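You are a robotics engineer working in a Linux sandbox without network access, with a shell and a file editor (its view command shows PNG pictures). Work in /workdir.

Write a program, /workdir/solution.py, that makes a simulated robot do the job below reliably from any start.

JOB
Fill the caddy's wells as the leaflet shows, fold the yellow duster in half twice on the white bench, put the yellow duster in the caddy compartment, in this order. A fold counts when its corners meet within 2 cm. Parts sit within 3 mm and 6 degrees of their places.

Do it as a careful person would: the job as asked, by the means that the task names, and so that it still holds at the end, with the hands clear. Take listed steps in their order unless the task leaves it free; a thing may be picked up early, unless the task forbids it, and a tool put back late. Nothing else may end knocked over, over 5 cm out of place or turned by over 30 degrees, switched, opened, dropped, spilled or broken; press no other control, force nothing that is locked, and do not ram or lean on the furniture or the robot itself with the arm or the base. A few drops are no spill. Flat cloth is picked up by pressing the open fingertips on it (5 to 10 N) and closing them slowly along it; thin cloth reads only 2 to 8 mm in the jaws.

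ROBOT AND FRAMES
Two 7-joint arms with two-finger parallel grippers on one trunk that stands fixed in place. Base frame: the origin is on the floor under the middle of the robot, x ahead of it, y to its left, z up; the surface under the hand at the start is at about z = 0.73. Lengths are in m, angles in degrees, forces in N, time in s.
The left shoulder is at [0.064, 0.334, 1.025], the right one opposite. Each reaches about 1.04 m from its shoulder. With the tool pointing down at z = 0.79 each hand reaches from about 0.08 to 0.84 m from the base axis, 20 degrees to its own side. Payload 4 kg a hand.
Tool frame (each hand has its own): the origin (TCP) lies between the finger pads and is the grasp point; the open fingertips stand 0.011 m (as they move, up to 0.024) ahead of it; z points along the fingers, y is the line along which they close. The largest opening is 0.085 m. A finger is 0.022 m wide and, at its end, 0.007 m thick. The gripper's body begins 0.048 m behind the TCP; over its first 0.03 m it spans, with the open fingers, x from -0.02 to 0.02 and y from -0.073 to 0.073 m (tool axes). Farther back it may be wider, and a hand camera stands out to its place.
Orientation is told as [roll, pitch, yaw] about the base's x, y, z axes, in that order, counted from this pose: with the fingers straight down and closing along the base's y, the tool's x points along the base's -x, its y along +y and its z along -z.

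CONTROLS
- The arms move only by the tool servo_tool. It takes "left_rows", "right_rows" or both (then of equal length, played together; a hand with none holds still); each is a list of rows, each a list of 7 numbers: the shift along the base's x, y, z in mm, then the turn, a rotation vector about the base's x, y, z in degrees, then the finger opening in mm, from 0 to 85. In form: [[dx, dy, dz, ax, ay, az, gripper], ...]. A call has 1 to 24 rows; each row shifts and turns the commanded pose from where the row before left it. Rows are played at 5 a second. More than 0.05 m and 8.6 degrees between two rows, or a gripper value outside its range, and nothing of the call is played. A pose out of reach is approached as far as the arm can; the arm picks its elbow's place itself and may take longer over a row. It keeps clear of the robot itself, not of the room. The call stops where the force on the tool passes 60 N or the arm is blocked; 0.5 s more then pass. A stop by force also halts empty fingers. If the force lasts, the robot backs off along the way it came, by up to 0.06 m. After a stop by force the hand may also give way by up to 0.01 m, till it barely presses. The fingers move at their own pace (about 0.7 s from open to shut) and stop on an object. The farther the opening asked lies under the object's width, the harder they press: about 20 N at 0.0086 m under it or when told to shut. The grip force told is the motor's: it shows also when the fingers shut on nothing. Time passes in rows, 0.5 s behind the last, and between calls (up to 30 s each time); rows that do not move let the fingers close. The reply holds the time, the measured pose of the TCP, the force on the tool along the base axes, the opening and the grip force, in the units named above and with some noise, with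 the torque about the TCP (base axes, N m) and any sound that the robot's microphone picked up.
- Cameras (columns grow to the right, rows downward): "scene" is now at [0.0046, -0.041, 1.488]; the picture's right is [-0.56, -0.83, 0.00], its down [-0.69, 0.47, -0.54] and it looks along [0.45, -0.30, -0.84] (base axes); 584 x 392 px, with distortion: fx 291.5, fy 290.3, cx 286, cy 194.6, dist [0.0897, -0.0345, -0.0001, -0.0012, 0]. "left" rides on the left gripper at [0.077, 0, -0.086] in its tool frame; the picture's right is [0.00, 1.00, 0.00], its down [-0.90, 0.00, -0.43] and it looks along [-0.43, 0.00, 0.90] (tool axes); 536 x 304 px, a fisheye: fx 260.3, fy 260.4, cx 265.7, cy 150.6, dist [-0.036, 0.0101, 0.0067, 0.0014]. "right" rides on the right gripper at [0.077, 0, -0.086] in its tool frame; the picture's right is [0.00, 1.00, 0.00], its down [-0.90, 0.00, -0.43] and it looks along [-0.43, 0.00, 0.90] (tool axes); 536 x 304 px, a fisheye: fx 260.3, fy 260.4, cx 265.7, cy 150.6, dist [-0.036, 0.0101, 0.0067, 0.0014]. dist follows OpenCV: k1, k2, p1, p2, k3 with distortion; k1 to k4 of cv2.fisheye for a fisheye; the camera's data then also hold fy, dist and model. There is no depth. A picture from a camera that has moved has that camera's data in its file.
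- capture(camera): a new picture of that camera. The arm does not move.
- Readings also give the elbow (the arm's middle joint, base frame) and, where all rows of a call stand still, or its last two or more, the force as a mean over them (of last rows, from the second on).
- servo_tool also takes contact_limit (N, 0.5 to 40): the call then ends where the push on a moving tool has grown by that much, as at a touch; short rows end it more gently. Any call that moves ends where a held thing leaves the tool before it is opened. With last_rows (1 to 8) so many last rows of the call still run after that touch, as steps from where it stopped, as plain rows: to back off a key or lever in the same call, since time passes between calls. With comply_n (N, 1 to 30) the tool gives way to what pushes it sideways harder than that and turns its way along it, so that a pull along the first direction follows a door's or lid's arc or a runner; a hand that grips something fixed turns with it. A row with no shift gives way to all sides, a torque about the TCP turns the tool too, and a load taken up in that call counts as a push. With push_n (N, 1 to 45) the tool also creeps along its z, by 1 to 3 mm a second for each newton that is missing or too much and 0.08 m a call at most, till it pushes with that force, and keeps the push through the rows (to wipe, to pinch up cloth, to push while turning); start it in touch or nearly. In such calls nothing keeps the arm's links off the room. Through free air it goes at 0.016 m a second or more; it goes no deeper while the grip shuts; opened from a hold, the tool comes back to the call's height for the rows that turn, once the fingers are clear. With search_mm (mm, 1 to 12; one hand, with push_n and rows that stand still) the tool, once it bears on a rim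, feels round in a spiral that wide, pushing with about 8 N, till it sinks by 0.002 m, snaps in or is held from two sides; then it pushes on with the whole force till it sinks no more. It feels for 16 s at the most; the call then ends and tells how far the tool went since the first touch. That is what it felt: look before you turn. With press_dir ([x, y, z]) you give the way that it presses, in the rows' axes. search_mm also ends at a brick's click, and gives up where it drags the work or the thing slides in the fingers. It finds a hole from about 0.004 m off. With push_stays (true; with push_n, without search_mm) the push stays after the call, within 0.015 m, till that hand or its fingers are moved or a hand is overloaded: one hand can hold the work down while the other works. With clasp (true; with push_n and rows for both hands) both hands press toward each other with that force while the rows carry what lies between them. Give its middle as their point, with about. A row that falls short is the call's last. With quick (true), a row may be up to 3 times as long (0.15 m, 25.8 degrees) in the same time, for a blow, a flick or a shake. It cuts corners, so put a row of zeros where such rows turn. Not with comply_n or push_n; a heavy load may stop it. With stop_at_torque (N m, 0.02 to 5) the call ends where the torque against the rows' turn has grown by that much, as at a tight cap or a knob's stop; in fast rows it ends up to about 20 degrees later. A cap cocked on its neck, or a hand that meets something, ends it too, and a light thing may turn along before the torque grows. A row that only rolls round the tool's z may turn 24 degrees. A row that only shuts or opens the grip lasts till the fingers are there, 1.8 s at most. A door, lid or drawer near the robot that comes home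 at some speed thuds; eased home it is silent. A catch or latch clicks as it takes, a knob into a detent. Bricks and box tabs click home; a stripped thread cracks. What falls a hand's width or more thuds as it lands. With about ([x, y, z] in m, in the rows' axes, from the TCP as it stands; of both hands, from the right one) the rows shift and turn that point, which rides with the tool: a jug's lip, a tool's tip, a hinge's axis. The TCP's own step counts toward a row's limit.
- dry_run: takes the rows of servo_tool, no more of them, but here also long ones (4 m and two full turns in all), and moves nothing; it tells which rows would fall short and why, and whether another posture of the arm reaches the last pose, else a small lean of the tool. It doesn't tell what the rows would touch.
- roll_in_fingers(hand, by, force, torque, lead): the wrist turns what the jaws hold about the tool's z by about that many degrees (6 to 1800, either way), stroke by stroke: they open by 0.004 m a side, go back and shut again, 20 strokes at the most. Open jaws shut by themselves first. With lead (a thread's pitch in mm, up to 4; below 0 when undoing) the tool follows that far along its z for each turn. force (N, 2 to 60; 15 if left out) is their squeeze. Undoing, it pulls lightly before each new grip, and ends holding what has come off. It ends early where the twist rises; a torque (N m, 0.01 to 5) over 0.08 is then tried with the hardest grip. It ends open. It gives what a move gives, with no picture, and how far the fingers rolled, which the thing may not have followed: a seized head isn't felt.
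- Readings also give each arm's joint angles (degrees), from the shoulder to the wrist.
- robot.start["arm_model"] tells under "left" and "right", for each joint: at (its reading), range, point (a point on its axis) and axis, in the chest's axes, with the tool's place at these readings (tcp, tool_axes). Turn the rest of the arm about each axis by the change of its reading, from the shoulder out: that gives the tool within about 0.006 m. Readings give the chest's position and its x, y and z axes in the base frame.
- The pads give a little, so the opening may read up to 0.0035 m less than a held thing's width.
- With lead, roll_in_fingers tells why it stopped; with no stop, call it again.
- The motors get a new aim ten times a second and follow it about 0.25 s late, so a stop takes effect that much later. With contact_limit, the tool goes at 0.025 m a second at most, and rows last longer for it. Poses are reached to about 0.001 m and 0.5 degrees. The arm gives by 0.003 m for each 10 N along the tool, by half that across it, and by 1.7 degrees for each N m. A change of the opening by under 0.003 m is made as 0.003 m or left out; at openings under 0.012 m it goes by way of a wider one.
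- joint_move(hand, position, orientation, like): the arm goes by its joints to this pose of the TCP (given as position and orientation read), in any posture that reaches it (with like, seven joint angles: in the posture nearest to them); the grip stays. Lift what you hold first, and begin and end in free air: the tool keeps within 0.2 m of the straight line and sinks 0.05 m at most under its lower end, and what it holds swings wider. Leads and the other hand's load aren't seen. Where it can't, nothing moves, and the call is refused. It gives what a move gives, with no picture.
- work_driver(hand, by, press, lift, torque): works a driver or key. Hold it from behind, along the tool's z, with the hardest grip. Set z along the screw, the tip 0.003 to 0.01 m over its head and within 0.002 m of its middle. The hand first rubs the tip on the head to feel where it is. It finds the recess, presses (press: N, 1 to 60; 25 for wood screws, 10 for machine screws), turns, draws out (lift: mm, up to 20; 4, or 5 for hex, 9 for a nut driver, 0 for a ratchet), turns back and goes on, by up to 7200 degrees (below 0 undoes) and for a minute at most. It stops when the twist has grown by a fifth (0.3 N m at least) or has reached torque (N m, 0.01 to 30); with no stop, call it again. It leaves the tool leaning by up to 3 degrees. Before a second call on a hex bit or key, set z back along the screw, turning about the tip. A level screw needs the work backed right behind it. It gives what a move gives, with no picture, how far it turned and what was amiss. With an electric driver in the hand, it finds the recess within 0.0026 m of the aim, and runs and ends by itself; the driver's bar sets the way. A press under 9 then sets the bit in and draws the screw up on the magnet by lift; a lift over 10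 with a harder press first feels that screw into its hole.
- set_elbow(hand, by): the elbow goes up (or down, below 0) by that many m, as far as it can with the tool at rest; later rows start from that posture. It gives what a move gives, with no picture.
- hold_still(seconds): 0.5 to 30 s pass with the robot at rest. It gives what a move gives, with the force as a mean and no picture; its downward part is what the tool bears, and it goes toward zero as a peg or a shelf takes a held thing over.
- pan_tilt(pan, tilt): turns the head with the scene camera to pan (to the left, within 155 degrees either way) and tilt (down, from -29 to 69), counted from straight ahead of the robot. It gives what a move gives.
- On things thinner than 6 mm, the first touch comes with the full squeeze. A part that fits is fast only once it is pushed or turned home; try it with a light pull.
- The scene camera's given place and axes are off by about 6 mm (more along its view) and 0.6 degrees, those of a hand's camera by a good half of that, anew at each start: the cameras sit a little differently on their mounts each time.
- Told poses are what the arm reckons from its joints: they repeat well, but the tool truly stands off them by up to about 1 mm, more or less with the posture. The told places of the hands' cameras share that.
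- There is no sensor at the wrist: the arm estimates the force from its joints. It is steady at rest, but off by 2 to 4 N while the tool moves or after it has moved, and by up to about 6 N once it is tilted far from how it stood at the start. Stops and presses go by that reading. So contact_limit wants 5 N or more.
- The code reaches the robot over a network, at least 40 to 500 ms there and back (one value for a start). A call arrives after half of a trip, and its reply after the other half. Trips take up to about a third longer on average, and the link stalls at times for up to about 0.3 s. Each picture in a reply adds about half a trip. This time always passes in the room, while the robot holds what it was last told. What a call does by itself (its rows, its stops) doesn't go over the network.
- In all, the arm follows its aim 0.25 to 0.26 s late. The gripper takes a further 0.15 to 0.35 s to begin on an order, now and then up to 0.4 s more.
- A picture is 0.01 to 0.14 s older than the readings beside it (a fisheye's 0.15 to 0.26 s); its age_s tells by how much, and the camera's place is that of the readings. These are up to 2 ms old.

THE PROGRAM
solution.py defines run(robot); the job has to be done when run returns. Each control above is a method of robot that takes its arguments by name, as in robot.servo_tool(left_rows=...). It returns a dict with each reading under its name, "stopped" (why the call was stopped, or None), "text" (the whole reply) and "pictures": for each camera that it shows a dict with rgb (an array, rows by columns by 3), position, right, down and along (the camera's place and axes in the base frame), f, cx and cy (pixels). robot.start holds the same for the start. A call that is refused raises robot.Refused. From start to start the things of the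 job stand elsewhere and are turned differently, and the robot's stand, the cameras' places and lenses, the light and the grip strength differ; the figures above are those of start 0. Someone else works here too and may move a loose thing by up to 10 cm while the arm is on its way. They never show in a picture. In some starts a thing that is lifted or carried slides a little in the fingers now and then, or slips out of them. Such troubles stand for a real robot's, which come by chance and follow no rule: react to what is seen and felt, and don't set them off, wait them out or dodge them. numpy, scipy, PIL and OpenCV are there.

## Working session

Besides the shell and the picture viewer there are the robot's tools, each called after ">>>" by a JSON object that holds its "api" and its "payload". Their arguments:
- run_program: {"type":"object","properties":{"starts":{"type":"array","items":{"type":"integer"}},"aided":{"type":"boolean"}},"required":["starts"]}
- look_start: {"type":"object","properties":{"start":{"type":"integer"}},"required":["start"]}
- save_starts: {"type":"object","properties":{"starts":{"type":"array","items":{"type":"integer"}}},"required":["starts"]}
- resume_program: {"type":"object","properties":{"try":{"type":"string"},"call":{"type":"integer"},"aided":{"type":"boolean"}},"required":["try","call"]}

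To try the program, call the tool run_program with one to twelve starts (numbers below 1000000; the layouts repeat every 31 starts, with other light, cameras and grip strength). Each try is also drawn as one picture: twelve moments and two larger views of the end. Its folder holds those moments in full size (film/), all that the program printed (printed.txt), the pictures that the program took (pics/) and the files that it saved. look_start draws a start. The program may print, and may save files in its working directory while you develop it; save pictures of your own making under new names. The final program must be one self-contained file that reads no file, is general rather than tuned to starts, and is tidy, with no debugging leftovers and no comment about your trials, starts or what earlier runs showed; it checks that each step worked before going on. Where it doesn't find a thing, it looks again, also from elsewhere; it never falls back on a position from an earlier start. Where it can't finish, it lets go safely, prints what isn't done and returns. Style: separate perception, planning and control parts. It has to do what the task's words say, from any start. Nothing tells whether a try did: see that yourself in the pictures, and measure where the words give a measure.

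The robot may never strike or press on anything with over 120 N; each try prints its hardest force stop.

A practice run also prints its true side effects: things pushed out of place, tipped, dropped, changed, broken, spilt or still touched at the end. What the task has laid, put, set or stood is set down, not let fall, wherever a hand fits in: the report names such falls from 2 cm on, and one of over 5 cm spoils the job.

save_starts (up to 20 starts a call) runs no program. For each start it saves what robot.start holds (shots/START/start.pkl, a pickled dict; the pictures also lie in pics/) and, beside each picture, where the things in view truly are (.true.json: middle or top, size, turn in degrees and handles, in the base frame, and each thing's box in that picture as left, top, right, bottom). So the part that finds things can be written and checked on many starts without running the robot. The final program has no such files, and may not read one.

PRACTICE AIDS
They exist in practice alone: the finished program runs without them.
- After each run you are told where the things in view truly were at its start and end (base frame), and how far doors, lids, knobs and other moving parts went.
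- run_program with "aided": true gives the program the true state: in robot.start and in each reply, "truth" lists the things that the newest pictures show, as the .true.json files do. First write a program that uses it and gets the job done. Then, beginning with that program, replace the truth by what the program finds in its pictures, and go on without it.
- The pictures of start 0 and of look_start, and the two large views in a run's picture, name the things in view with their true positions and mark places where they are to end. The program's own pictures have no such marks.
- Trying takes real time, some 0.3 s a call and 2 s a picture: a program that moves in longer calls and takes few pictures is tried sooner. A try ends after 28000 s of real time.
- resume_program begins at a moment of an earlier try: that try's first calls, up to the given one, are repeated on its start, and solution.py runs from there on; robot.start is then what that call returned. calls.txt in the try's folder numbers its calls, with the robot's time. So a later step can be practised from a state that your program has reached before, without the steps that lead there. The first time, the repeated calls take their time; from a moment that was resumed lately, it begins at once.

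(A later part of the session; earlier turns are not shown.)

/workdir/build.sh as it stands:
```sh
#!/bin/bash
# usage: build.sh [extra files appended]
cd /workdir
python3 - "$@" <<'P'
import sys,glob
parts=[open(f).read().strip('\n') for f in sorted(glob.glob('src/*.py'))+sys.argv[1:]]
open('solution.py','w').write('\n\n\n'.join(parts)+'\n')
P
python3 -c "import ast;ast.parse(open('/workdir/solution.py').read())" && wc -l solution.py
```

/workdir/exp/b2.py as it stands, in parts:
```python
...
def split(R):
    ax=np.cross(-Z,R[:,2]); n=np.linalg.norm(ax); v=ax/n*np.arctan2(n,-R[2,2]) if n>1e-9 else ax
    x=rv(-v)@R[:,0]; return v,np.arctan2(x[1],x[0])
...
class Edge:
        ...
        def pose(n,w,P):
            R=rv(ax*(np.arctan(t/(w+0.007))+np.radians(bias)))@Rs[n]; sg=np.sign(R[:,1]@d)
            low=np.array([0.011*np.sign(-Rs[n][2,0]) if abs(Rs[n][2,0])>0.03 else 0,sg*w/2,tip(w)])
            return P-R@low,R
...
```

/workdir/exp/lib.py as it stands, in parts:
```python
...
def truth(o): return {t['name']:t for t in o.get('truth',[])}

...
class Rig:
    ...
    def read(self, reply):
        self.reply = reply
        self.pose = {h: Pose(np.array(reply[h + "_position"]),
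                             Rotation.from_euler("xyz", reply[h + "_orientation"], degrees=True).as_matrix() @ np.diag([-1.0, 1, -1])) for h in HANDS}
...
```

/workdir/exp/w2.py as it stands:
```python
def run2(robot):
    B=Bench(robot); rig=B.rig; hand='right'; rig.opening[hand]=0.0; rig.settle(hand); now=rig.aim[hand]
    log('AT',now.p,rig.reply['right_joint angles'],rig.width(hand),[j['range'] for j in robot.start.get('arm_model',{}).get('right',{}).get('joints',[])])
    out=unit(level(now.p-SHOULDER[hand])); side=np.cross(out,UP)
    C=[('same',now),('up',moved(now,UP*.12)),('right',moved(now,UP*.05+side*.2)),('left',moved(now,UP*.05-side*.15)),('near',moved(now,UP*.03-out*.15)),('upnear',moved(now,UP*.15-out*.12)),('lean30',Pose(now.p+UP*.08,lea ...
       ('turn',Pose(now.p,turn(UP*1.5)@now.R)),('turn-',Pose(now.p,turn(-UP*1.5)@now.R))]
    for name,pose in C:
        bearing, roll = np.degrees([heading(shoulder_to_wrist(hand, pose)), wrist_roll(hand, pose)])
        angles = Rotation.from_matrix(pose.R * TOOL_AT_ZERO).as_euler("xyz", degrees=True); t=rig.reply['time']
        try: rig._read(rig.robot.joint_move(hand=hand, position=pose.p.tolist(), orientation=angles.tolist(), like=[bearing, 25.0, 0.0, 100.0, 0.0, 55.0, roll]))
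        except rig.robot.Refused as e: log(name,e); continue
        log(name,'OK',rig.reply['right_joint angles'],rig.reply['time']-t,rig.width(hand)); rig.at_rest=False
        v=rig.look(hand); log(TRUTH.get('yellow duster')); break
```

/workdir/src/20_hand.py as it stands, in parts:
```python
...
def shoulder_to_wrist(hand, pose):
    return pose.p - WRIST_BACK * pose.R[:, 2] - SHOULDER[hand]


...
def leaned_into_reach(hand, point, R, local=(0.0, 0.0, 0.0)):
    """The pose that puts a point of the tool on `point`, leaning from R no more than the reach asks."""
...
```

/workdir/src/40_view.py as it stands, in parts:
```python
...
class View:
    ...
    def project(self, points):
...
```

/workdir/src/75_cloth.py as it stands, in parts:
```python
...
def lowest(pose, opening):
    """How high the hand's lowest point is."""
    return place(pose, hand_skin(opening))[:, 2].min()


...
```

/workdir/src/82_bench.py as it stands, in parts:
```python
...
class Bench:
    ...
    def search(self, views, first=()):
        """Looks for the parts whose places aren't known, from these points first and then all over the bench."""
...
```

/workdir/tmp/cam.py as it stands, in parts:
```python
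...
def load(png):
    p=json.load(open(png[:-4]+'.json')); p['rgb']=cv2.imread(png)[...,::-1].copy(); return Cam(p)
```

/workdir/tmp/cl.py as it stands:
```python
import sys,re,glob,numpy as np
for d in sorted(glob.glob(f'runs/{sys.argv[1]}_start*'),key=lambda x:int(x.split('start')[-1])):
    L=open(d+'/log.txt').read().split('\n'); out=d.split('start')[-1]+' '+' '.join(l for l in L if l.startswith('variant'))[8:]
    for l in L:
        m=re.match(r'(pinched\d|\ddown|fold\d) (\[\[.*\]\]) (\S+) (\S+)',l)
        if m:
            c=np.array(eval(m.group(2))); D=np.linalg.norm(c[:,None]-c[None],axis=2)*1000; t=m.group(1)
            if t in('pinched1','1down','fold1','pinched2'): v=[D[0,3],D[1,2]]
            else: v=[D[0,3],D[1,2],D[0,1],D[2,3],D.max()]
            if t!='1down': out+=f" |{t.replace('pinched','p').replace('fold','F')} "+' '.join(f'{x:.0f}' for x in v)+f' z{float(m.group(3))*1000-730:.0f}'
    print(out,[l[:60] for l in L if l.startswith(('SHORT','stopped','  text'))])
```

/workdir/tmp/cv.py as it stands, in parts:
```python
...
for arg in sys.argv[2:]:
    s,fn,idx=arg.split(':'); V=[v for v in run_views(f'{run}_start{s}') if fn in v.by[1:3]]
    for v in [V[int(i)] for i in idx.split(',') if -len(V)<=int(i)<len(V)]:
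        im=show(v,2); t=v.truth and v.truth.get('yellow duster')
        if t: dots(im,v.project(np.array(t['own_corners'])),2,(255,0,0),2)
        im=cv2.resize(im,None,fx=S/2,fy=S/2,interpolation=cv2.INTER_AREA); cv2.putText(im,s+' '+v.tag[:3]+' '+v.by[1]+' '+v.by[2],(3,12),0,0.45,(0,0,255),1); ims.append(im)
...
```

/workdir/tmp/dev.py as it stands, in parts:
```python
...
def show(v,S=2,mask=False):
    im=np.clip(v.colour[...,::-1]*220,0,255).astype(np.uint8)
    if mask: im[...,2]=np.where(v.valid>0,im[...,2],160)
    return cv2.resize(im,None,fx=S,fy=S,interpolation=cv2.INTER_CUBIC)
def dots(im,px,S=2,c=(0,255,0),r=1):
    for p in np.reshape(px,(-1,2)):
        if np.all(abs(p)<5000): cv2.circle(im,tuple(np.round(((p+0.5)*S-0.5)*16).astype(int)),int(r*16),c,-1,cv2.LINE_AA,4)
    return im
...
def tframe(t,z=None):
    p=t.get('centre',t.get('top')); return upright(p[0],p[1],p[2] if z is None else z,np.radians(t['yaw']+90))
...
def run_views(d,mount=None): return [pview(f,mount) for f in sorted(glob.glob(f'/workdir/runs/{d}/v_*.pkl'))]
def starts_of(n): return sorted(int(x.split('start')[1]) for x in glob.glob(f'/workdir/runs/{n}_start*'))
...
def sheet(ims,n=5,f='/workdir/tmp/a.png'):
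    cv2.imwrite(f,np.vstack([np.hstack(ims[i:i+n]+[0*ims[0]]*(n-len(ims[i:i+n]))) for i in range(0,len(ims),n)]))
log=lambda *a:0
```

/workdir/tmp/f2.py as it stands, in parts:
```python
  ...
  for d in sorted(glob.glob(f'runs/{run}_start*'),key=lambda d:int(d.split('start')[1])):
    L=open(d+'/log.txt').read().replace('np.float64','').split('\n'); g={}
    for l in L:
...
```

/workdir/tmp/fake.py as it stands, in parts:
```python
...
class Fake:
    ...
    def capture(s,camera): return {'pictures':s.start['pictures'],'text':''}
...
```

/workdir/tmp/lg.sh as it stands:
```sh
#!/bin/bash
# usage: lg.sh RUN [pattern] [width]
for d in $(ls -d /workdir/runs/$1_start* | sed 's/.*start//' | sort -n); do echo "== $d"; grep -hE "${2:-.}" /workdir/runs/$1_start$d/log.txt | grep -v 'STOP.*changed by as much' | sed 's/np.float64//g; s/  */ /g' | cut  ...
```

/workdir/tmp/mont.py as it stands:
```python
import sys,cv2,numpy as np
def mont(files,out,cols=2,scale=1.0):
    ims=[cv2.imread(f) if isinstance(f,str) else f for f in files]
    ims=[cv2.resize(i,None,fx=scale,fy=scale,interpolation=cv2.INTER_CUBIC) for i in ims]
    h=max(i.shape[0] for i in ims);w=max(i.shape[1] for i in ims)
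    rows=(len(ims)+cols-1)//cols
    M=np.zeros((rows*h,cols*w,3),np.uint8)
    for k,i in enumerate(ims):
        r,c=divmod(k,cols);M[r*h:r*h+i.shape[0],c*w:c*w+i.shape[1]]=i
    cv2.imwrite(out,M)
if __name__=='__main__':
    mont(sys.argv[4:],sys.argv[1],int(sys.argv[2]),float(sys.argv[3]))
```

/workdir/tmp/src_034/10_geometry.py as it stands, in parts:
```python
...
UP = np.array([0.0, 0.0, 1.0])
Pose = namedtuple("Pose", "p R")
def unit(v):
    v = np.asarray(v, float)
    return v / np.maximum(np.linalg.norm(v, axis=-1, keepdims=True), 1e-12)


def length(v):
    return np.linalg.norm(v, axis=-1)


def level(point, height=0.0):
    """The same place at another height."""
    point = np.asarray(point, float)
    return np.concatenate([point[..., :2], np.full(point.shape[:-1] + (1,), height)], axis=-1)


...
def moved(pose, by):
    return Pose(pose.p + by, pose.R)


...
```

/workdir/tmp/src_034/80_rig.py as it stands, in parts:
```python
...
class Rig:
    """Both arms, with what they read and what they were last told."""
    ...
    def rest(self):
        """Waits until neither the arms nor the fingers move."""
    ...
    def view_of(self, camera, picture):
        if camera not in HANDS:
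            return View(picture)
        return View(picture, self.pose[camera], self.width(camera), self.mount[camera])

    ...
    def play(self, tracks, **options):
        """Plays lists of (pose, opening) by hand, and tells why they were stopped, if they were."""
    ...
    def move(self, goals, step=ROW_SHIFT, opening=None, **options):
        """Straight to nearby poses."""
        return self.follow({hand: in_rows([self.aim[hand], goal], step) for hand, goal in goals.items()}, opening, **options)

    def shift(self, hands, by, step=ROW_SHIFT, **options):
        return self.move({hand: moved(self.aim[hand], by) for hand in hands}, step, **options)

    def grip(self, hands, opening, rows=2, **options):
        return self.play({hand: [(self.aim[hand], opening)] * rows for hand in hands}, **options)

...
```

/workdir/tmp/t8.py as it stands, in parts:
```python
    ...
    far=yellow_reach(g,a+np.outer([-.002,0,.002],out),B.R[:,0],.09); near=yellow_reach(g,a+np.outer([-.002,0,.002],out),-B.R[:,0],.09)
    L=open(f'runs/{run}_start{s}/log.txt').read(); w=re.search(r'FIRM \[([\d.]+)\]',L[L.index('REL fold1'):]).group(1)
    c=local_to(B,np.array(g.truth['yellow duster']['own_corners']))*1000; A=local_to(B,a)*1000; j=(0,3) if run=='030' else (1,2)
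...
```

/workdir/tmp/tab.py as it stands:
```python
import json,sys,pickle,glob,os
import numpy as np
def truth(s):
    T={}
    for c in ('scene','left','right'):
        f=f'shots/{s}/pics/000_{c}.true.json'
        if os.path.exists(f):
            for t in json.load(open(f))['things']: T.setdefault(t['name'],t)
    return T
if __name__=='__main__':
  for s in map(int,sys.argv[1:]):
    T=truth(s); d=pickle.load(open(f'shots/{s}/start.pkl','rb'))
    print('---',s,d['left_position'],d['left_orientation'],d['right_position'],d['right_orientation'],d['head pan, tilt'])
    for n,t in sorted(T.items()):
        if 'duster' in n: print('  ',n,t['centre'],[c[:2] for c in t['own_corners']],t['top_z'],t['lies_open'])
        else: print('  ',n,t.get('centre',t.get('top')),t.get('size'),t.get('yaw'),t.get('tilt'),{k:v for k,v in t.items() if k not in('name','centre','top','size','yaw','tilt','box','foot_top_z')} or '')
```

```bash
cd /workdir; tmp/lg.sh 038 "FACES|REL swung|REL fold2|REL twisted|REL end|SETBACK" 125 | sed 's/(-304 /(/; s/ 0\. \]/]/' | cut -c8- 
```

```text
REL swung (-313 -147 1) (-64 -127 2) (-61 -123 1) (-310 -140 0) max 253 top 11 gap 7
FACES (-79) (18, -1, 12) [0.9986 0.0531] 8 (-174 -72) 68
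REL fold2 (-140 -133 3) (-146 -138 1) (-145 -135 1) (-150 -130 4) max 10 top 21 
REL twisted (-320 -117 1) (-315 -111 1) (-316 -114 -1) (-311 -119 3) max 10 top 22 
FACES (-138) (18, -1, 12) [0.9922 0.125] 19 (-225 -128) 78
REL end (-223 107 17) (-226 111 16) (-223 109 16) (-220 120 19) max 13 top 37 

REL swung (-316 -144 0) (-67 -128 2) (-69 -127 1) (-317 -134 0) max 250 top 11 gap 9
FACES (-77) (18, -1, 22) [0.999 0.0438] 18 (-172 -72) 67
REL fold2 (-134 -147 1) (-148 -139 2) (-151 -136 1) (-124 -132 1) max 27 top 24 
REL twisted (-317 -127 0) (-303 -135 2) (-301 -138 1) (-324 -141 -2) max 24 top 24 
FACES (-158) (18, -1, 12) [0.9996 0.0288] 9 (-224 -156) 78
REL end (-224 104 16) (-203 152 15) (-218 222 16) (-214 100 16) max 122 top 68 
SETBACK the duster's corners don't meet

REL swung (-317 -223 1) (-67 -207 2) (-69 -206 1) (-317 -213 0) max 250 top 12 gap 10
FACES (-158) (18, -1, 0) [0.9987 0.0506] 8 (-176 -151) 75
REL fold2 (-147 -216 2) (-151 -217 2) (-153 -216 1) (-151 -206 4) max 11 top 17 
REL twisted (-322 -104 2) (-319 -103 1) (-315 -105 0) (-316 -112 3) max 10 top 17 
FACES (-128) (18, -1, 0) [0.9783 0.2071] 11 (-226 -112) 90
REL end (-218 101 18) (-217 103 17) (-214 100 16) (-210 94 19) max 11 top 39 

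REL swung (-320 -160 -1) (-69 -146 2) (-71 -144 1) (-320 -150 -2) max 251 top 11 gap 9
FACES (-92) (18, -1, 12) [0.9994 0.0353] 8 (-177 -87) 68
REL fold2 (-142 -151 2) (-149 -155 2) (-152 -152 1) (-146 -142 3) max 13 top 18 
REL twisted (-320 -109 2) (-313 -105 2) (-310 -108 0) (-316 -117 3) max 13 top 18 
FACES (-136) (18, -1, 12) [0.997 0.0768] 14 (-224 -130) 78
REL end (-234 289 17) (-228 291 17) (-226 289 16) (-228 281 18) max 10 top 45 

REL swung (-326 -128 -13) (-81 -127 2) (-82 -127 1) (-325 -117 -13) max 246 top 12 gap 10
FACES (-64) (18, -1, 12) [1. 0.0008] 9 (-188 -64) 68
REL fold2 (-151 -125 3) (-154 -136 2) (-155 -134 1) (-156 -117 4) max 19 top 22 
REL twisted (-322 -69 1) (-318 -58 0) (-316 -60 -5) (-315 -76 2) max 19 top 20 
FACES (-85) (18, -1, 12) [0.9963 0.0863] 15 (-224 -78) 78
REL end (-214 127 19) (-224 128 17) (-222 130 16) (-209 137 19) max 18 top 38 

REL swung (-317 -151 0) (-67 -138 2) (-69 -137 1) (-318 -143 0) max 251 top 11 gap 8
FACES (-86) (18, -1, 22) [0.9995 0.0304] 21 (-175 -82) 67
REL fold2 (-113 -144 1) (-145 -149 2) (-148 -147 1) (-117 -136 2) max 35 top 17 
REL twisted (-324 -119 -12) (-297 -115 2) (-293 -117 1) (-322 -128 -10) max 33 top 17 
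FACES (-147) (18, -1, 12) [0.9965 0.084] 14 (-224 -140) 78
REL end (-163 69 16) (-187 173 17) (-187 175 16) (-158 76 17) max 109 top 45 
SETBACK the duster's corners don't meet

REL swung (-318 -141 0) (-69 -128 2) (-71 -127 1) (-320 -133 -1) max 251 top 12 gap 8
FACES (-75) (18, -1, 0) [0.9996 0.0298] 5 (-178 -71) 63
REL fold2 (-148 -134 2) (-153 -139 2) (-155 -136 1) (-153 -126 4) max 13 top 18 
REL twisted (-321 -20 0) (-317 -15 0) (-315 -17 -1) (-315 -27 2) max 12 top 17 
FACES (-43) (18, -1, 12) [0.9965 0.0833] 20 (-224 -36) 78
REL end (-225 91 17) (-228 93 17) (-226 95 16) (-222 100 18) max 10 top 37 

REL swung (-320 -140 -1) (-70 -128 2) (-71 -128 1) (-320 -132 -1) max 250 top 11 gap 8
FACES (-73) (18, -1, 12) [0.9994 0.0345] 10 (-175 -69) 76
REL fold2 (-148 -134 2) (-151 -138 2) (-153 -136 1) (-152 -125 4) max 13 top 18 
REL twisted (-320 -71 1) (-317 -68 0) (-315 -69 -1) (-315 -81 2) max 13 top 18 
FACES (-96) (18, -1, 12) [0.9955 0.0951] 15 (-224 -88) 78
REL end (-258 104 17) (-260 106 17) (-258 108 16) (-250 112 19) max 13 top 36 

REL swung (-315 -146 1) (-66 -129 2) (-69 -128 1) (-317 -136 0) max 251 top 11 gap 10
FACES (-77) (18, -1, 12) [0.9993 0.0386] 6 (-173 -72) 68
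REL fold2 (-148 -139 2) (-151 -140 2) (-155 -138 1) (-151 -132 3) max 9 top 17 
REL twisted (-322 -113 0) (-319 -111 0) (-316 -112 -1) (-318 -119 2) max 8 top 18 
FACES (-137) (18, -1, 12) [0.99 0.1409] 20 (-225 -125) 78
REL end (-247 115 17) (-246 119 16) (-242 122 16) (-240 122 19) max 10 top 34 

SETBACK the duster's middle could not be pinched up

REL swung (-320 -143 -1) (-70 -128 2) (-71 -127 1) (-320 -134 -2) max 250 top 13 gap 9
FACES (-74) (18, -1, 22) [0.999 0.0444] 10 (-175 -69) 66
REL fold2 (-146 -135 3) (-149 -139 2) (-151 -136 1) (-151 -127 4) max 13 top 18 
REL twisted (-322 -165 0) (-320 -161 0) (-317 -163 -4) (-316 -172 2) max 12 top 15 
FACES (-187) (18, -1, 12) [0.9946 0.1034] 14 (-224 -178) 78
REL end (-235 258 18) (-234 262 17) (-230 260 16) (-226 251 19) max 14 top 36 

REL swung (-311 -173 1) (-62 -147 2) (-64 -144 1) (-312 -162 0) max 250 top 12 gap 10
FACES (-104) (18, -1, 12) [0.9978 0.0662] 14 (-174 -95) 68
REL fold2 (-146 -160 2) (-148 -161 2) (-151 -158 1) (-151 -151 4) max 11 top 17 
REL twisted (-321 -112 0) (-320 -112 -1) (-317 -115 -2) (-315 -122 2) max 12 top 17 
FACES (-139) (18, -1, 12) [0.9942 0.1078] 18 (-224 -130) 78
REL end (-232 99 17) (-231 99 16) (-228 102 16) (-226 109 19) max 12 top 37 
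```

```bash
cd /workdir; for s in 3 10 28 7 2 18; do echo == $s; awk '/FACES/{f=1} f{print} /REL fold2/{exit}' runs/038_start$s/log.txt | grep -E "REL (clamped|laid2|fold2)|LOW|CLAMP|JOINTS|STOP|SHORT|REARR" | sed 's/np.float64//g; s/  */ /g' | cut -c1-150; done; echo; sed 's/np.float64//g' runs/038_start21/log.txt | grep -E "SPOT|PRESS|FIRM|FLANKS|pinched" | cut -c1-140 | head -24
```

```text
== 3
 222.1 LOW None [-64. 100. -59. 107. -3. 21. 23.] [-2.4 -2.9 1.2]
 229.8 REL clamped (-320 -145 4) (-71 -132 2) (-72 -130 1) (-321 -136 3) max 250 top 11 
 229.8 CLAMP 2.3 [-3.2 -3.2 2.9]
 240.8 REL laid2 (-153 -135 30) (-149 -138 2) (-151 -136 1) (-158 -126 33) max 34 top 35 
 240.8 JOINTS [ 10. 72. -16. 40. -6. 76. -56.] [0.454, -0.2678, 1.1601] (-172 -72)
 252.7 REL fold2 (-134 -147 1) (-148 -139 2) (-151 -136 1) (-124 -132 1) max 27 top 24 
== 10
 208.2 LOW None [-48. 78. -22. 109. -66. 51. 80.] [0.2 1.9 0.2]
 215.8 REL clamped (-322 -152 6) (-73 -142 2) (-74 -141 1) (-323 -144 5) max 250 top 11 
 215.8 CLAMP 2.4 [-1.9 -0.9 3.8]
 226.5 REL laid2 (-151 -142 28) (-146 -149 2) (-148 -147 1) (-156 -134 30) max 33 top 30 
 226.5 JOINTS [ 17. 73. 12. 34. -26. 92. -53.] [0.447, -0.215, 1.1441] (-175 -82)
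 238.1 REL fold2 (-113 -144 1) (-145 -149 2) (-148 -147 1) (-117 -136 2) max 35 top 17 
== 28
 214.7 LOW None [-34. 76. -6. 119. -83. 65. 98.] [-0.7 -2.1 0.9]
 223.4 REL clamped (-320 -143 4) (-71 -129 2) (-71 -127 1) (-320 -134 4) max 250 top 13 
 223.4 CLAMP 2.0 [-0.7 -0.7 3.1]
 235.3 REL laid2 (-155 -134 25) (-149 -139 2) (-151 -137 1) (-160 -124 27) max 31 top 27 
 235.3 JOINTS [ 26. 72. 20. 40. -32. 92. -55.] [0.4241, -0.163, 1.1541] (-175 -69)
 247.0 REL fold2 (-146 -135 3) (-149 -139 2) (-151 -136 1) (-151 -127 4) max 13 top 18 
== 7
 184.1 LOW None [-80. 95. -48. 116. -30. 19. 56.] [-0.6 2.1 -2.9]
 191.7 REL clamped (-330 -127 7) (-81 -127 2) (-82 -127 1) (-328 -116 3) max 249 top 12 
 191.7 CLAMP 2.0 [-0.1 2.5 -3.5]
 203.0 REL laid2 (-159 -122 26) (-154 -136 2) (-155 -134 1) (-163 -112 27) max 35 top 29 
 203.0 JOINTS [ 18. 71. 8. 39. -9. 92. -60.] [0.44, -0.2078, 1.1589] (-188 -64)
 213.7 REL fold2 (-151 -125 3) (-154 -136 2) (-155 -134 1) (-156 -117 4) max 19 top 22 
== 2
 203.1 LOW None [-80. 95. -48. 120. -26. 18. 55.] [1.6 2.4 1.4]
 209.4 REL clamped (-320 -146 3) (-71 -132 2) (-69 -128 1) (-317 -139 1) max 252 top 10 
 209.4 CLAMP 2.0 [1.1 1.4 2.5]
 220.0 REL laid2 (-144 -130 22) (-146 -138 2) (-145 -135 1) (-153 -124 18) max 22 top 27 
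 220.0 JOINTS [ 23. 69. 8. 43. -9. 90. -60.] [0.4259, -0.183, 1.1719] (-174 -72)
 229.2 REL fold2 (-140 -133 3) (-146 -138 1) (-145 -135 1) (-150 -130 4) max 10 top 21 
== 18
 169.4 LOW None [-83. 99. -52. 121. -5. 14. 36.] [ 1.1 -2.3 1.6]
 176.3 REL clamped (-320 -145 -1) (-71 -132 2) (-74 -132 1) (-322 -136 -1) max 251 top 10 
 176.3 CLAMP 2.0 [ 1.2 -3.5 1.6]
 187.1 REL laid2 (-153 -137 21) (-151 -140 2) (-155 -138 1) (-157 -129 23) max 25 top 24 
 187.1 JOINTS [ 20. 70. 0. 43. -3. 89. -64.] [0.432, -0.199, 1.1711] (-173 -72)
 196.4 REL fold2 (-148 -139 2) (-151 -140 2) (-155 -138 1) (-151 -132 3) max 9 top 17 

  55.3 SPOT (-81 -123) (-90 -120) 18.0 18.0
  72.2 PRESS [((-2.1), 9, (6.0)), ((-1.9), 9, (6.4))]
  84.4 FIRM [2.4, 2.4]
  85.4 FLANKS [105.5  66.5 109.5 105.5]
  85.4 REL pinched (-187 4 1) (-192 -246 1) (28 -250 1) (27 0 1) max 332 top 16 [105, 109, 112, 108]
  92.4 SPOT (-81 -123) (-90 -120) 18.0 18.0
 109.5 SPOT (-79 -121) (-90 -120) 18.0 18.0
 124.8 PRESS [((-2.6), 9, (5.0)), ((-1.7), 9, (5.9))]
 136.6 FIRM [2.0, 2.0]
 137.9 FLANKS [103.5  66.5 106.5 107.5]
 137.9 REL pinched (-185 4 1) (-190 -246 1) (28 -250 1) (28 -1 1) max 331 top 17 [106, 106, 108, 110]
 143.9 SPOT (-79 -121) (-90 -120) 18.0 18.0
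 157.1 PRESS [((-2.1), 9, (6.6)), ((-1.9), 9, (5.9))]
 169.8 FIRM [2.4, 2.4]
 170.8 FLANKS [103.5  66.5 109.5 105. ]
 170.8 REL pinched (-185 4 1) (-187 -247 1) (31 -247 1) (26 1 1) max 331 top 17 [105, 106, 111, 107]
 177.4 SPOT (-79 -121) (-90 -120) 18.0 18.0
 190.7 PRESS [((-2.4), 9, (6.7)), ((-2.2), 9, (5.7))]
 204.0 FIRM [2.8, 2.4]
 205.0 FLANKS [105.   67.  109.  105.5]
 205.0 REL pinched (-187 4 1) (-188 -246 1) (31 -247 1) (26 1 1) max 333 top 17 [105, 108, 111, 108]
 211.9 SPOT (-79 -121) (-90 -120) 18.0 18.0
 225.1 PRESS [((-2.2), 9, (5.7)), ((-2.5), 9, (5.9))]
 237.2 FIRM [3.6, 2.4]
```

```bash
cd /workdir; cat > tmp/cx.py <<'E'
from plan import *
# usage: cx.py RUN tag offsets starts... : right-hand pictures taken at REL tag (offsets in pictures after it)
import re
run,tag=sys.argv[1:3]; offs=list(map(int,sys.argv[3].split(','))); ims=[]; S=float(os.environ.get('S',.7)); C=int(os.environ.get('C',4))
for s in sys.argv[4:]:
    t=[float(l.split()[0]) for l in open(f'runs/{run}_start{s}/log.txt') if 'REL '+tag+' ' in l][int(os.environ.get('K',0))]
    V=[v for v in run_views(f'{run}_start{s}') if 'right' in v.tag]; k=int(np.argmin([abs(v.time-t) for v in V]))
    for v in [V[k+o] for o in offs]:
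        im=show(v,2); d=v.truth.get('yellow duster')
        if d: dots(im,v.project(np.array(d['own_corners'])),2,(255,0,0),2)
        im=cv2.resize(im,None,fx=S/2,fy=S/2,interpolation=cv2.INTER_AREA); cv2.putText(im,s+' '+v.tag[:3]+' '+v.by[1]+' '+v.by[2],(3,12),0,0.45,(0,0,255),1); ims.append(im)
ims+=[0*ims[0]]*(-len(ims)%C)
sheet(ims,C)
E
grep -n "def run_views" -A10 tmp/dev.py; S=.8 C=3 python3 tmp/cx.py 038 laid2 -1,0,1 3 10 28
```

```text
32:def run_views(d,mount=None): return [pview(f,mount) for f in sorted(glob.glob(f'/workdir/runs/{d}/v_*.pkl'))]
33-def starts_of(n): return sorted(int(x.split('start')[1]) for x in glob.glob(f'/workdir/runs/{n}_start*'))
34-def crop(v,p,r=45,S=4,pts=None,tag=None):
35-    c=v.project(np.array(p)[None])[0]; im=show(v,S)
36-    for k,q in enumerate(pts or []):
37-        if len(q): dots(im,v.project(q),S,[(0,255,0),(0,0,255),(255,0,0),(0,255,255)][k%4],0.8)
38-    x,y=((c+0.5)*S).astype(int); B=r*S+2000; im=cv2.copyMakeBorder(im,B,B,B,B,0); im=im[y+B-r*S:y+B+r*S,x+B-r*S:x+B+r*S].copy(); cv2.putText(im,tag or v.tag,(5,15),0,0.5,(0,0,255),1); return im
39-def sheet(ims,n=5,f='/workdir/tmp/a.png'):
40-    cv2.imwrite(f,np.vstack([np.hstack(ims[i:i+n]+[0*ims[0]]*(n-len(ims[i:i+n]))) for i in range(0,len(ims),n)]))
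41-log=lambda *a:0
```

View /workdir/tmp/a.png

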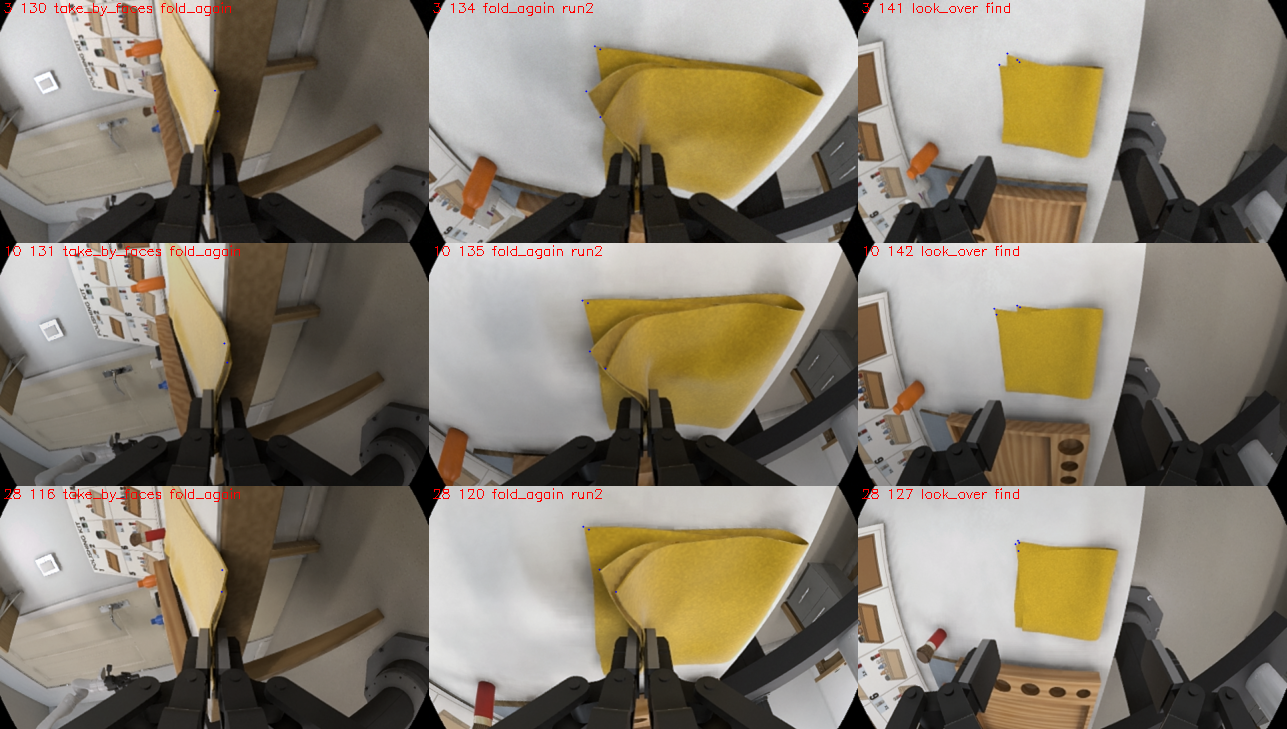

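```bash
cd /workdir; cat > tmp/f3.py <<'E'
from plan import *
import re
def corners(l): return np.array([list(map(int,m.split())) for m in re.findall(r'\((-?\d+ -?\d+ -?\d+)\)',l)])
for run in sys.argv[1:]:
  for s in starts_of(run):
    L=open(f'runs/{run}_start{s}/log.txt').read().split('\n'); g=lambda t:next((l for l in L if 'REL '+t+' ' in l),None)
    if not g('fold2') or not g('laid2'): continue
    a,b,c0=corners(g('laid2')),corners(g('fold2')),corners(g('clamped')); t=float(g('laid2').split()[0]); top=np.argsort(c0[:,0])[:2]; bot=np.argsort(c0[:,0])[2:]
    for f in sorted(glob.glob(f'runs/{run}_start{s}/v_*right.pkl'))[::-1]:
        d=pickle.load(open(f,'rb'))
        if abs(d['time']-t)<.06: break
    P=Pose(*d['tool']); B=tframe(tab.truth(s%31)['white bench']); z=P.R[:,2]@B.R
    fc=next(l for l in L if 'FACES' in l); ask=re.search(r', (\d+)\)',fc)[1]
    print(run,s,'ask',ask,'dip %d'%np.degrees(np.arctan2(-z[2],-z[0])),'side %d'%np.degrees(np.arcsin(z[1])),'low %.1f'%((lowest(P,.003)-.73)*1000),'d %.3f'%length(shoulder_to_wrist('right',moved(P,B.R[:,0]*.04))),
      'grip',-304-c0[top,0].mean(),'w',next(l for l in L if 'CLAMP ' in l).split()[2][:3],'h',a[top,2],'shift',(b-a)[top,0],'over',(b[top].mean(0)-b[bot].mean(0))[:2],'bot',(b-c0)[bot,1].mean(),g('fold2').split('max')[1])
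E
python3 tmp/f3.py 033 034 037 038
```

```text
033 0 ask 0 dip 42 side -3 low 5.4 d 0.645 grip 15.0 w 1.9 h [14 16] shift [3 2] over [-2.  -4.5] bot 0.0  10 top 15 
033 1 ask 0 dip 43 side -2 low 6.3 d 0.649 grip 18.0 w 2.0 h [16 16] shift [2 2] over [3.  2.5] bot -0.5  7 top 16 
033 2 ask 0 dip 73 side -10 low 8.5 d 0.744 grip 16.5 w 2.0 h [33 35] shift [ 9 12] over [-1.  -2.5] bot -1.0  9 top 19 
033 3 ask 0 dip 89 side -14 low 6.0 d 0.742 grip 17.0 w 2.0 h [40 45] shift [40 25] over [22.5 11. ] bot -15.0  36 top 24 
033 5 ask 0 dip 78 side -18 low 4.9 d 0.742 grip 17.0 w 2.0 h [43 40] shift [8 6] over [4.5 5. ] bot -6.5  10 top 16 
033 6 ask 0 dip 72 side -12 low 5.6 d 0.743 grip 21.0 w 2.0 h [41 37] shift [12  8] over [4.  5.5] bot -7.5  11 top 16 
033 10 ask 0 dip 82 side -14 low 6.6 d 0.742 grip 17.5 w 1.9 h [39 40] shift [12 11] over [5.5 6. ] bot -9.0  11 top 17 
033 12 ask 22 dip 42 side 19 low 4.9 d 0.676 grip 19.0 w 2.4 h [28 23] shift [5 7] over [1.5 2.5] bot 0.0  8 top 19 
033 13 ask 0 dip 66 side -14 low 5.8 d 0.740 grip 18.5 w 2.0 h [38 36] shift [ 7 13] over [-1.  4.] bot -4.0  11 top 16 
033 17 ask 12 dip 42 side 11 low 4.6 d 0.671 grip 20.5 w 1.9 h [17 12] shift [2 1] over [-1.  -3.5] bot 0.0  7 top 18 
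033 19 ask 0 dip 75 side -19 low 7.5 d 0.742 grip 17.0 w 2.0 h [45 45] shift [ 8 15] over [0.  1.5] bot -3.0  10 top 15 
033 28 ask 0 dip 81 side -9 low 7.3 d 0.741 grip 19.5 w 2.0 h [38 37] shift [13 14] over [5. 0.] bot 0.5  10 top 16 
034 51 ask 0 dip 59 side -1 low 4.9 d 0.730 grip 26.5 w 2.0 h [26 25] shift [5 5] over [20.5 14.5] bot -10.5  28 top 23 
034 78 ask 0 dip 74 side 0 low 8.1 d 0.730 grip 23.5 w 2.4 h [27 24] shift [11  9] over [-1.  8.] bot -5.0  14 top 19 
034 81 ask 0 dip 75 side 0 low 6.6 d 0.726 grip 21.0 w 2.0 h [27 27] shift [10 11] over [9. 7.] bot -6.5  13 top 19 
034 96 ask 0 dip 83 side 0 low 10.0 d 0.723 grip 18.5 w 2.0 h [30 24] shift [15  9] over [6.5 5.5] bot -6.5  11 top 18 
034 133 ask 22 dip 46 side 20 low 5.2 d 0.659 grip 14.5 w 1.9 h [21 16] shift [1 2] over [-1.5  0.5] bot -0.5  11 top 17 
034 181 ask 0 dip 75 side 0 low 7.7 d 0.734 grip 19.0 w 2.0 h [23 26] shift [7 9] over [4.5 3. ] bot -4.0  10 top 18 
034 227 ask 0 dip 91 side 0 low 5.6 d 0.720 grip 16.5 w 2.0 h [26 25] shift [8 7] over [4.5 2. ] bot -0.5  10 top 17 
034 284 ask 0 dip 91 side 0 low 6.0 d 0.719 grip 14.5 w 2.1 h [22 21] shift [7 7] over [1.5 0.5] bot 2.0  9 top 16 
034 313 ask 0 dip 95 side 0 low 8.8 d 0.737 grip 16.0 w 2.0 h [29 28] shift [17 15] over [10.5 -0.5] bot 2.0  15 top 19 
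037 7 ask 0 dip 67 side 0 low 6.1 d 0.721 grip 22.0 w 2.0 h [27 22] shift [7 5] over [-9. -7.] bot 10.0  15 top 20 
037 11 ask 0 dip 66 side 0 low 6.0 d 0.727 grip 24.0 w 2.2 h [27 22] shift [7 5] over [ 1. 10.] bot -5.5  15 top 17 
037 15 ask 0 dip 43 side -4 low 5.0 d 0.638 grip 19.0 w 2.1 h [22 18] shift [1 3] over [4.  1.5] bot 0.0  8 top 16 
037 18 ask 0 dip 63 side -1 low 4.7 d 0.733 grip 18.5 w 2.0 h [20 16] shift [3 4] over [ -4. -12.] bot 8.0  16 top 18 
037 21 ask 0 dip 63 side 0 low 5.2 d 0.729 grip 19.5 w 2.0 h [21 19] shift [5 6] over [-10. -20.] bot 12.5  25 top 16 
037 22 ask 0 dip 67 side 0 low 7.0 d 0.725 grip 19.0 w 2.1 h [19 26] shift [3 7] over [2. 1.] bot -4.5  10 top 16 
037 28 ask 0 dip 70 side 0 low 6.3 d 0.726 grip 20.0 w 2.0 h [27 23] shift [5 5] over [-11.5 -29. ] bot 26.5  36 top 21 
037 51 ask 0 dip 59 side -1 low 5.6 d 0.733 grip 19.0 w 2.0 h [19 15] shift [1 2] over [5. 6.] bot -6.5  11 top 17 
037 81 ask 0 dip 74 side 0 low 7.4 d 0.727 grip 18.0 w 2.0 h [26 23] shift [8 7] over [4.  4.5] bot -7.5  10 top 17 
037 120 ask 0 dip 43 side -7 low 5.0 d 0.631 grip 15.0 w 2.2 h [22 18] shift [1 3] over [6.  2.5] bot -0.5  11 top 17 
037 130 ask 0 dip 67 side 0 low 5.5 d 0.721 grip 18.0 w 1.9 h [24 19] shift [7 5] over [3.5 8.5] bot -7.0  14 top 17 
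037 156 ask 0 dip 43 side -1 low 5.7 d 0.650 grip 17.0 w 2.0 h [15 17] shift [3 3] over [2.5 3.5] bot -1.5  8 top 16 
038 2 ask 12 dip 70 side 10 low 7.4 d 0.721 grip 14.5 w 2.0 h [22 18] shift [4 3] over [0.5 5. ] bot -6.5  10 top 21 
038 3 ask 22 dip 94 side 22 low 8.9 d 0.725 grip 16.5 w 2.3 h [33 30] shift [34 19] over [20.5 -2. ] bot -6.5  27 top 24 
038 5 ask 0 dip 74 side 0 low 7.2 d 0.731 grip 17.0 w 2.0 h [26 23] shift [8 7] over [3.  5.5] bot -7.0  11 top 17 
038 6 ask 12 dip 70 side 11 low 6.7 d 0.726 grip 21.0 w 2.0 h [27 27] shift [10  9] over [6.5 7. ] bot -6.5  13 top 18 
038 7 ask 12 dip 70 side 11 low 6.1 d 0.730 grip 25.0 w 2.0 h [26 27] shift [8 7] over [ 1. 14.] bot -8.0  19 top 22 
038 10 ask 22 dip 82 side 21 low 7.3 d 0.738 grip 18.5 w 2.4 h [30 28] shift [39 38] over [31.5  8. ] bot -6.5  35 top 17 
038 13 ask 0 dip 63 side 0 low 6.4 d 0.726 grip 21.0 w 2.0 h [21 24] shift [5 6] over [3.5 7.5] bot -6.5  13 top 18 
038 16 ask 12 dip 82 side 11 low 5.4 d 0.731 grip 16.0 w 1.9 h [27 25] shift [10 10] over [2.  7.5] bot -9.0  13 top 18 
038 18 ask 12 dip 70 side 11 low 4.9 d 0.722 grip 17.0 w 2.0 h [23 21] shift [6 5] over [3.5 3.5] bot -7.0  9 top 17 
038 28 ask 22 dip 78 side 22 low 6.9 d 0.729 grip 16.0 w 2.0 h [25 27] shift [9 9] over [1.5 6.5] bot -9.5  13 top 18 
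038 29 ask 12 dip 70 side 10 low 6.3 d 0.732 grip 15.0 w 1.9 h [20 24] shift [6 7] over [1. 4.] bot -9.5  11 top 17 
```

```bash
cd /workdir; sed -n '132,138p' runs/038_start10/calls.txt | cut -c1-150; sed -n '132,136p' runs/038_start3/calls.txt | cut -c1-120; cat > exp/r1.py <<'E'
def run2(robot):
    import json
    q=json.load(open('/workdir/tmp/queue.json')); v=q.pop(0); json.dump(q,open('/workdir/tmp/queue.json','w'))
    rig=Rig(robot); hand='right'; rig.opening[hand]=0.0
    R=rig.pose[hand].R; f=unit(level(np.cross(UP,R[:,0]))); f*=np.sign(f@[1,1,0]); ask=v.get('ask',22)
    f=unit(level(R[:,1])); f*=np.sign(f@[1,1,0])
    def cor():
        o=robot.capture(camera='right'); rig.view_of('right',o['pictures']['right']); d={t['name']:t for t in o['truth']}['yellow duster']
        return np.array(d['own_corners'])@np.column_stack([f,np.cross(UP,f),UP])*1000,d['top_z']*1000-730
    a,_=cor(); w=v['w']
    rise=max(lowest(rig.aim[hand],0.003)-lowest(rig.aim[hand],w),0.0)
    rig.play({hand:[(moved(rig.aim[hand],UP*rise),w)]*3})
    for dx,dz in v['way']: rig.shift([hand],f*dx+UP*dz,0.008)
    rig.move({hand: leaned_into_reach(hand, rig.aim[hand].p + UP * 0.08, rig.aim[hand].R)}, 0.02); rig.grip([hand],0.085); rig.rest()
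    b,top=cor(); up=a[:,2]>740
    print(v,'shift',(b-a)[up,0].round(),'over',(b[up].mean(0)-b[~up].mean(0)).round(),'max',np.linalg.norm(b[:,None]-b[None],axis=2).max().round(),'top',round(top))
E
./build.sh exp/dbg.py exp/cl.py exp/r1.py; echo '[{"w":0.03,"way":[[0,0.005],[0.05,0]]},{"w":0.03,"way":[[0,0.005],[0.05,0]]},{"w":0.03,"way":[[0.05,0.003]]},{"w":0.03,"way":[[0.05,0.003]]},{"w":0.012,"way":[[0,0.006],[0.04,0]]},{"w":0.012,"way":[[0,0.006],[0.04,0]]},{"w":0.022,"way":[[0,0.07]]},{"w":0.022,"way":[[0,0.07]]}]' > tmp/queue.json
```

```text
132 219.1 s servo_tool
133 223.4 s servo_tool
134 226.5 s servo_tool
135 226.7 s capture
136 229.4 s servo_tool
137 231.5 s servo_tool
138 233.2 s servo_tool
132 237.5 s servo_tool
133 240.8 s servo_tool
134 241.1 s capture
135 243.8 s servo_tool
136 245.8 s servo_tool
2641 solution.py
```

>>> {"api": "resume_program", "payload": {"try": "038_start10", "call": 135, "aided": true}}

```text
start 10: the program ran to its end; ended at 239 s after 9 calls; force stops 0; side effects: none; picture: runs/039_start10/film.png
truly, at the start (base frame, m): wooden caddy middle [0.483, 0.09, 0.752], turned 137.0 degrees; green wax pot middle [0.581, 0.247, 0.761], turned 18.0 degrees; orange polish bottle middle [0.729, 0.122, 0.768], turned -156.0 degrees; blue polish bottle middle [0.477, 0.358, 0.768], turned -59.0 degrees; white swab tube middle [0.554, 0.303, 0.773], turned 163.0 degrees; red buffing brush middle [0.559, 0.419, 0.766], turned 62.0 degrees; yellow duster middle [0.732, -0.137, 0.73], its own corners [[0.549, -0.132, 0.731], [0.719, -0.314, 0.731], [0.905, -0.144, 0.731], [0.735, 0.038, 0.731]], 100% lying open; white bench top [0.689, 0.085, 0.73], turned -45.0 degrees; caddy compartment top [0.501, 0.109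, 0.745], turned 137.0 degrees; polishing project board middle [0.494, 0.145, 0.734], turned -45.0 degrees; light switch rocker middle [0.766, 0.413, 1.193], turned to 7.0 degrees (shut -7.0, open 7.0); polishing kit leaflet middle [0.801, 0.239, 0.863], turned -45.0 degrees
truly, at the end (base frame, m): wooden caddy middle [0.483, 0.09, 0.752], turned 137.0 degrees; green wax pot middle [0.581, 0.247, 0.761], turned 18.0 degrees; orange polish bottle middle [0.729, 0.122, 0.768], turned -156.0 degrees; blue polish bottle middle [0.477, 0.358, 0.768], turned -59.0 degrees; white swab tube middle [0.554, 0.303, 0.773], turned 163.0 degrees; red buffing brush middle [0.559, 0.419, 0.766], turned 62.0 degrees; yellow duster middle [0.607, -0.122, 0.734], its own corners [[0.693, -0.115, 0.732], [0.691, -0.124, 0.732], [0.688, -0.124, 0.731], [0.686, -0.112, 0.733]], 28% lying open; white bench top [0.689, 0.085, 0.73], turned -45.0 degrees; caddy compartment top [0.501, 0.109, 0.745], turned 137.0 degrees; polishing project board middle [0.494, 0.145, 0.734], turned -45.0 degrees; door middle [0.334, 0.899, 0.999], turned to 0.0 degrees (shut 0.0, open 100.0); polishing kit leaflet middle [0.801, 0.239, 0.863], turned -45.0 degrees; door lever middle [0.538, 0.695, 1.021], turned to -0.0 degrees (shut 0.0, open 40.0); primer can middle [1.056, 0.028, 0.809], turned -60.0 degrees
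truly, parts that move: light switch rocker turns from -7 (shut) to 7 (open) degrees: 7 at the start, 7 to 7 on the way, 7 at the end; door turns from 0 (shut) to 100 (open) degrees: 0 at the start, 0 to 0 on the way, 0 at the end; door lever turns from 0 (shut) to 40 (open) degrees: -0 at the start, -0 to -0 on the way, -0 at the end
{'w': 0.03, 'way': [[0, 0.005], [0.05, 0]]} shift [12. 14.] over [8. 7. 1.] max 13.0 top 18
```

>>> {"api": "resume_program", "payload": {"try": "038_start3", "call": 134, "aided": true}}

```text
start 3: the program ran to its end; ended at 253 s after 8 calls; force stops 0; side effects: none; picture: runs/040_start3/film.png
truly, at the start (base frame, m): wooden caddy middle [0.499, 0.15, 0.752], turned -45.0 degrees; green wax pot middle [0.642, 0.446, 0.752], turned -157.0 degrees; orange polish bottle middle [0.726, 0.141, 0.768], turned 148.0 degrees; blue polish bottle middle [0.539, 0.412, 0.768], turned 24.0 degrees; white swab tube middle [0.697, 0.222, 0.773], turned -72.0 degrees; red buffing brush middle [0.6, 0.298, 0.775], turned -128.0 degrees; yellow duster middle [0.758, -0.025, 0.73], its own corners [[0.575, -0.023, 0.731], [0.749, -0.202, 0.731], [0.932, -0.029, 0.731], [0.758, 0.151, 0.731]], 100% lying open; white bench top [0.724, 0.12, 0.73], turned -45.0 degrees; caddy compartment top [0.481, 0.132, 0.745], turned -45.0 degrees; polishing project board middle [0.53, 0.18, 0.734], turned -45.0 degrees; light switch rocker middle [0.802, 0.448, 1.193], turned to 7.0 degrees (shut -7.0, open 7.0); polishing kit leaflet middle [0.836, 0.275, 0.863], turned -45.0 degrees; door lever middle [0.573, 0.731, 1.021], turned to -0.0 degrees (shut 0.0, open 40.0)
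truly, at the end (base frame, m): wooden caddy middle [0.499, 0.15, 0.752], turned -45.0 degrees; green wax pot middle [0.642, 0.446, 0.752], turned -157.0 degrees; orange polish bottle middle [0.726, 0.141, 0.768], turned 148.0 degrees; blue polish bottle middle [0.539, 0.412, 0.768], turned 24.0 degrees; white swab tube middle [0.697, 0.222, 0.773], turned -72.0 degrees; red buffing brush middle [0.6, 0.298, 0.775], turned -128.0 degrees; yellow duster middle [0.635, -0.078, 0.734], its own corners [[0.724, -0.074, 0.731], [0.717, -0.083, 0.732], [0.714, -0.083, 0.731], [0.717, -0.071, 0.733]], 27% lying open; white bench top [0.724, 0.12, 0.73], turned -45.0 degrees; caddy compartment top [0.481, 0.132, 0.745], turned -45.0 degrees; polishing project board middle [0.53, 0.18, 0.734], turned -45.0 degrees; polishing kit leaflet middle [0.836, 0.275, 0.863], turned -45.0 degrees; door middle [0.369, 0.935, 0.999], turned to 0.0 degrees (shut 0.0, open 100.0); primer can middle [1.092, 0.064, 0.809], turned -60.0 degrees; door lever middle [0.573, 0.731, 1.021], turned to -0.0 degrees (shut 0.0, open 40.0)
truly, parts that move: light switch rocker turns from -7 (shut) to 7 (open) degrees: 7 at the start, 7 to 7 on the way, 7 at the end; door lever turns from 0 (shut) to 40 (open) degrees: -0 at the start, -0 to -0 on the way, -0 at the end; door turns from 0 (shut) to 100 (open) degrees: 0 at the start, 0 to 0 on the way, 0 at the end
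{'w': 0.03, 'way': [[0, 0.005], [0.05, 0]]} shift [16. 18.] over [11.  3.  0.] max 13.0 top 19
```

```bash
cd /workdir; echo '[{"w":0.022,"way":[[0,0.07]]},{"w":0.03,"way":[[0,0.011],[0.05,0]]},{"w":0.02,"way":[[0,0.005],[0.045,0]]}]' > tmp/queue.json
```

```text
(no output)
```

>>> {"api": "resume_program", "payload": {"try": "038_start3", "call": 134, "aided": true}}

```text
start 3: the program ran to its end; ended at 253 s after 7 calls; force stops 0; side effects: none; picture: runs/041_start3/film.png
truly, at the start (base frame, m): wooden caddy middle [0.499, 0.15, 0.752], turned -45.0 degrees; green wax pot middle [0.642, 0.446, 0.752], turned -157.0 degrees; orange polish bottle middle [0.726, 0.141, 0.768], turned 148.0 degrees; blue polish bottle middle [0.539, 0.412, 0.768], turned 24.0 degrees; white swab tube middle [0.697, 0.222, 0.773], turned -72.0 degrees; red buffing brush middle [0.6, 0.298, 0.775], turned -128.0 degrees; yellow duster middle [0.758, -0.025, 0.73], its own corners [[0.575, -0.023, 0.731], [0.749, -0.202, 0.731], [0.932, -0.029, 0.731], [0.758, 0.151, 0.731]], 100% lying open; white bench top [0.724, 0.12, 0.73], turned -45.0 degrees; caddy compartment top [0.481, 0.132, 0.745], turned -45.0 degrees; polishing project board middle [0.53, 0.18, 0.734], turned -45.0 degrees; light switch rocker middle [0.802, 0.448, 1.193], turned to 7.0 degrees (shut -7.0, open 7.0); polishing kit leaflet middle [0.836, 0.275, 0.863], turned -45.0 degrees; door lever middle [0.573, 0.731, 1.021], turned to -0.0 degrees (shut 0.0, open 40.0)
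truly, at the end (base frame, m): wooden caddy middle [0.499, 0.15, 0.752], turned -45.0 degrees; green wax pot middle [0.642, 0.446, 0.752], turned -157.0 degrees; orange polish bottle middle [0.726, 0.141, 0.768], turned 148.0 degrees; blue polish bottle middle [0.539, 0.412, 0.768], turned 24.0 degrees; white swab tube middle [0.697, 0.222, 0.773], turned -72.0 degrees; red buffing brush middle [0.6, 0.298, 0.775], turned -128.0 degrees; yellow duster middle [0.636, -0.077, 0.734], its own corners [[0.724, -0.075, 0.731], [0.717, -0.083, 0.732], [0.714, -0.083, 0.731], [0.717, -0.07, 0.733]], 27% lying open; white bench top [0.724, 0.12, 0.73], turned -45.0 degrees; caddy compartment top [0.481, 0.132, 0.745], turned -45.0 degrees; polishing project board middle [0.53, 0.18, 0.734], turned -45.0 degrees; door middle [0.369, 0.935, 0.999], turned to 0.0 degrees (shut 0.0, open 100.0); polishing kit leaflet middle [0.836, 0.275, 0.863], turned -45.0 degrees; door lever middle [0.573, 0.731, 1.021], turned to -0.0 degrees (shut 0.0, open 40.0)
truly, parts that move: light switch rocker turns from -7 (shut) to 7 (open) degrees: 7 at the start, 7 to 7 on the way, 7 at the end; door lever turns from 0 (shut) to 40 (open) degrees: -0 at the start, -0 to -0 on the way, -0 at the end; door turns from 0 (shut) to 100 (open) degrees: 0 at the start, 0 to 0 on the way, 0 at the end
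{'w': 0.022, 'way': [[0, 0.07]]} shift [15. 19.] over [11.  3.  0.] max 13.0 top 19
```

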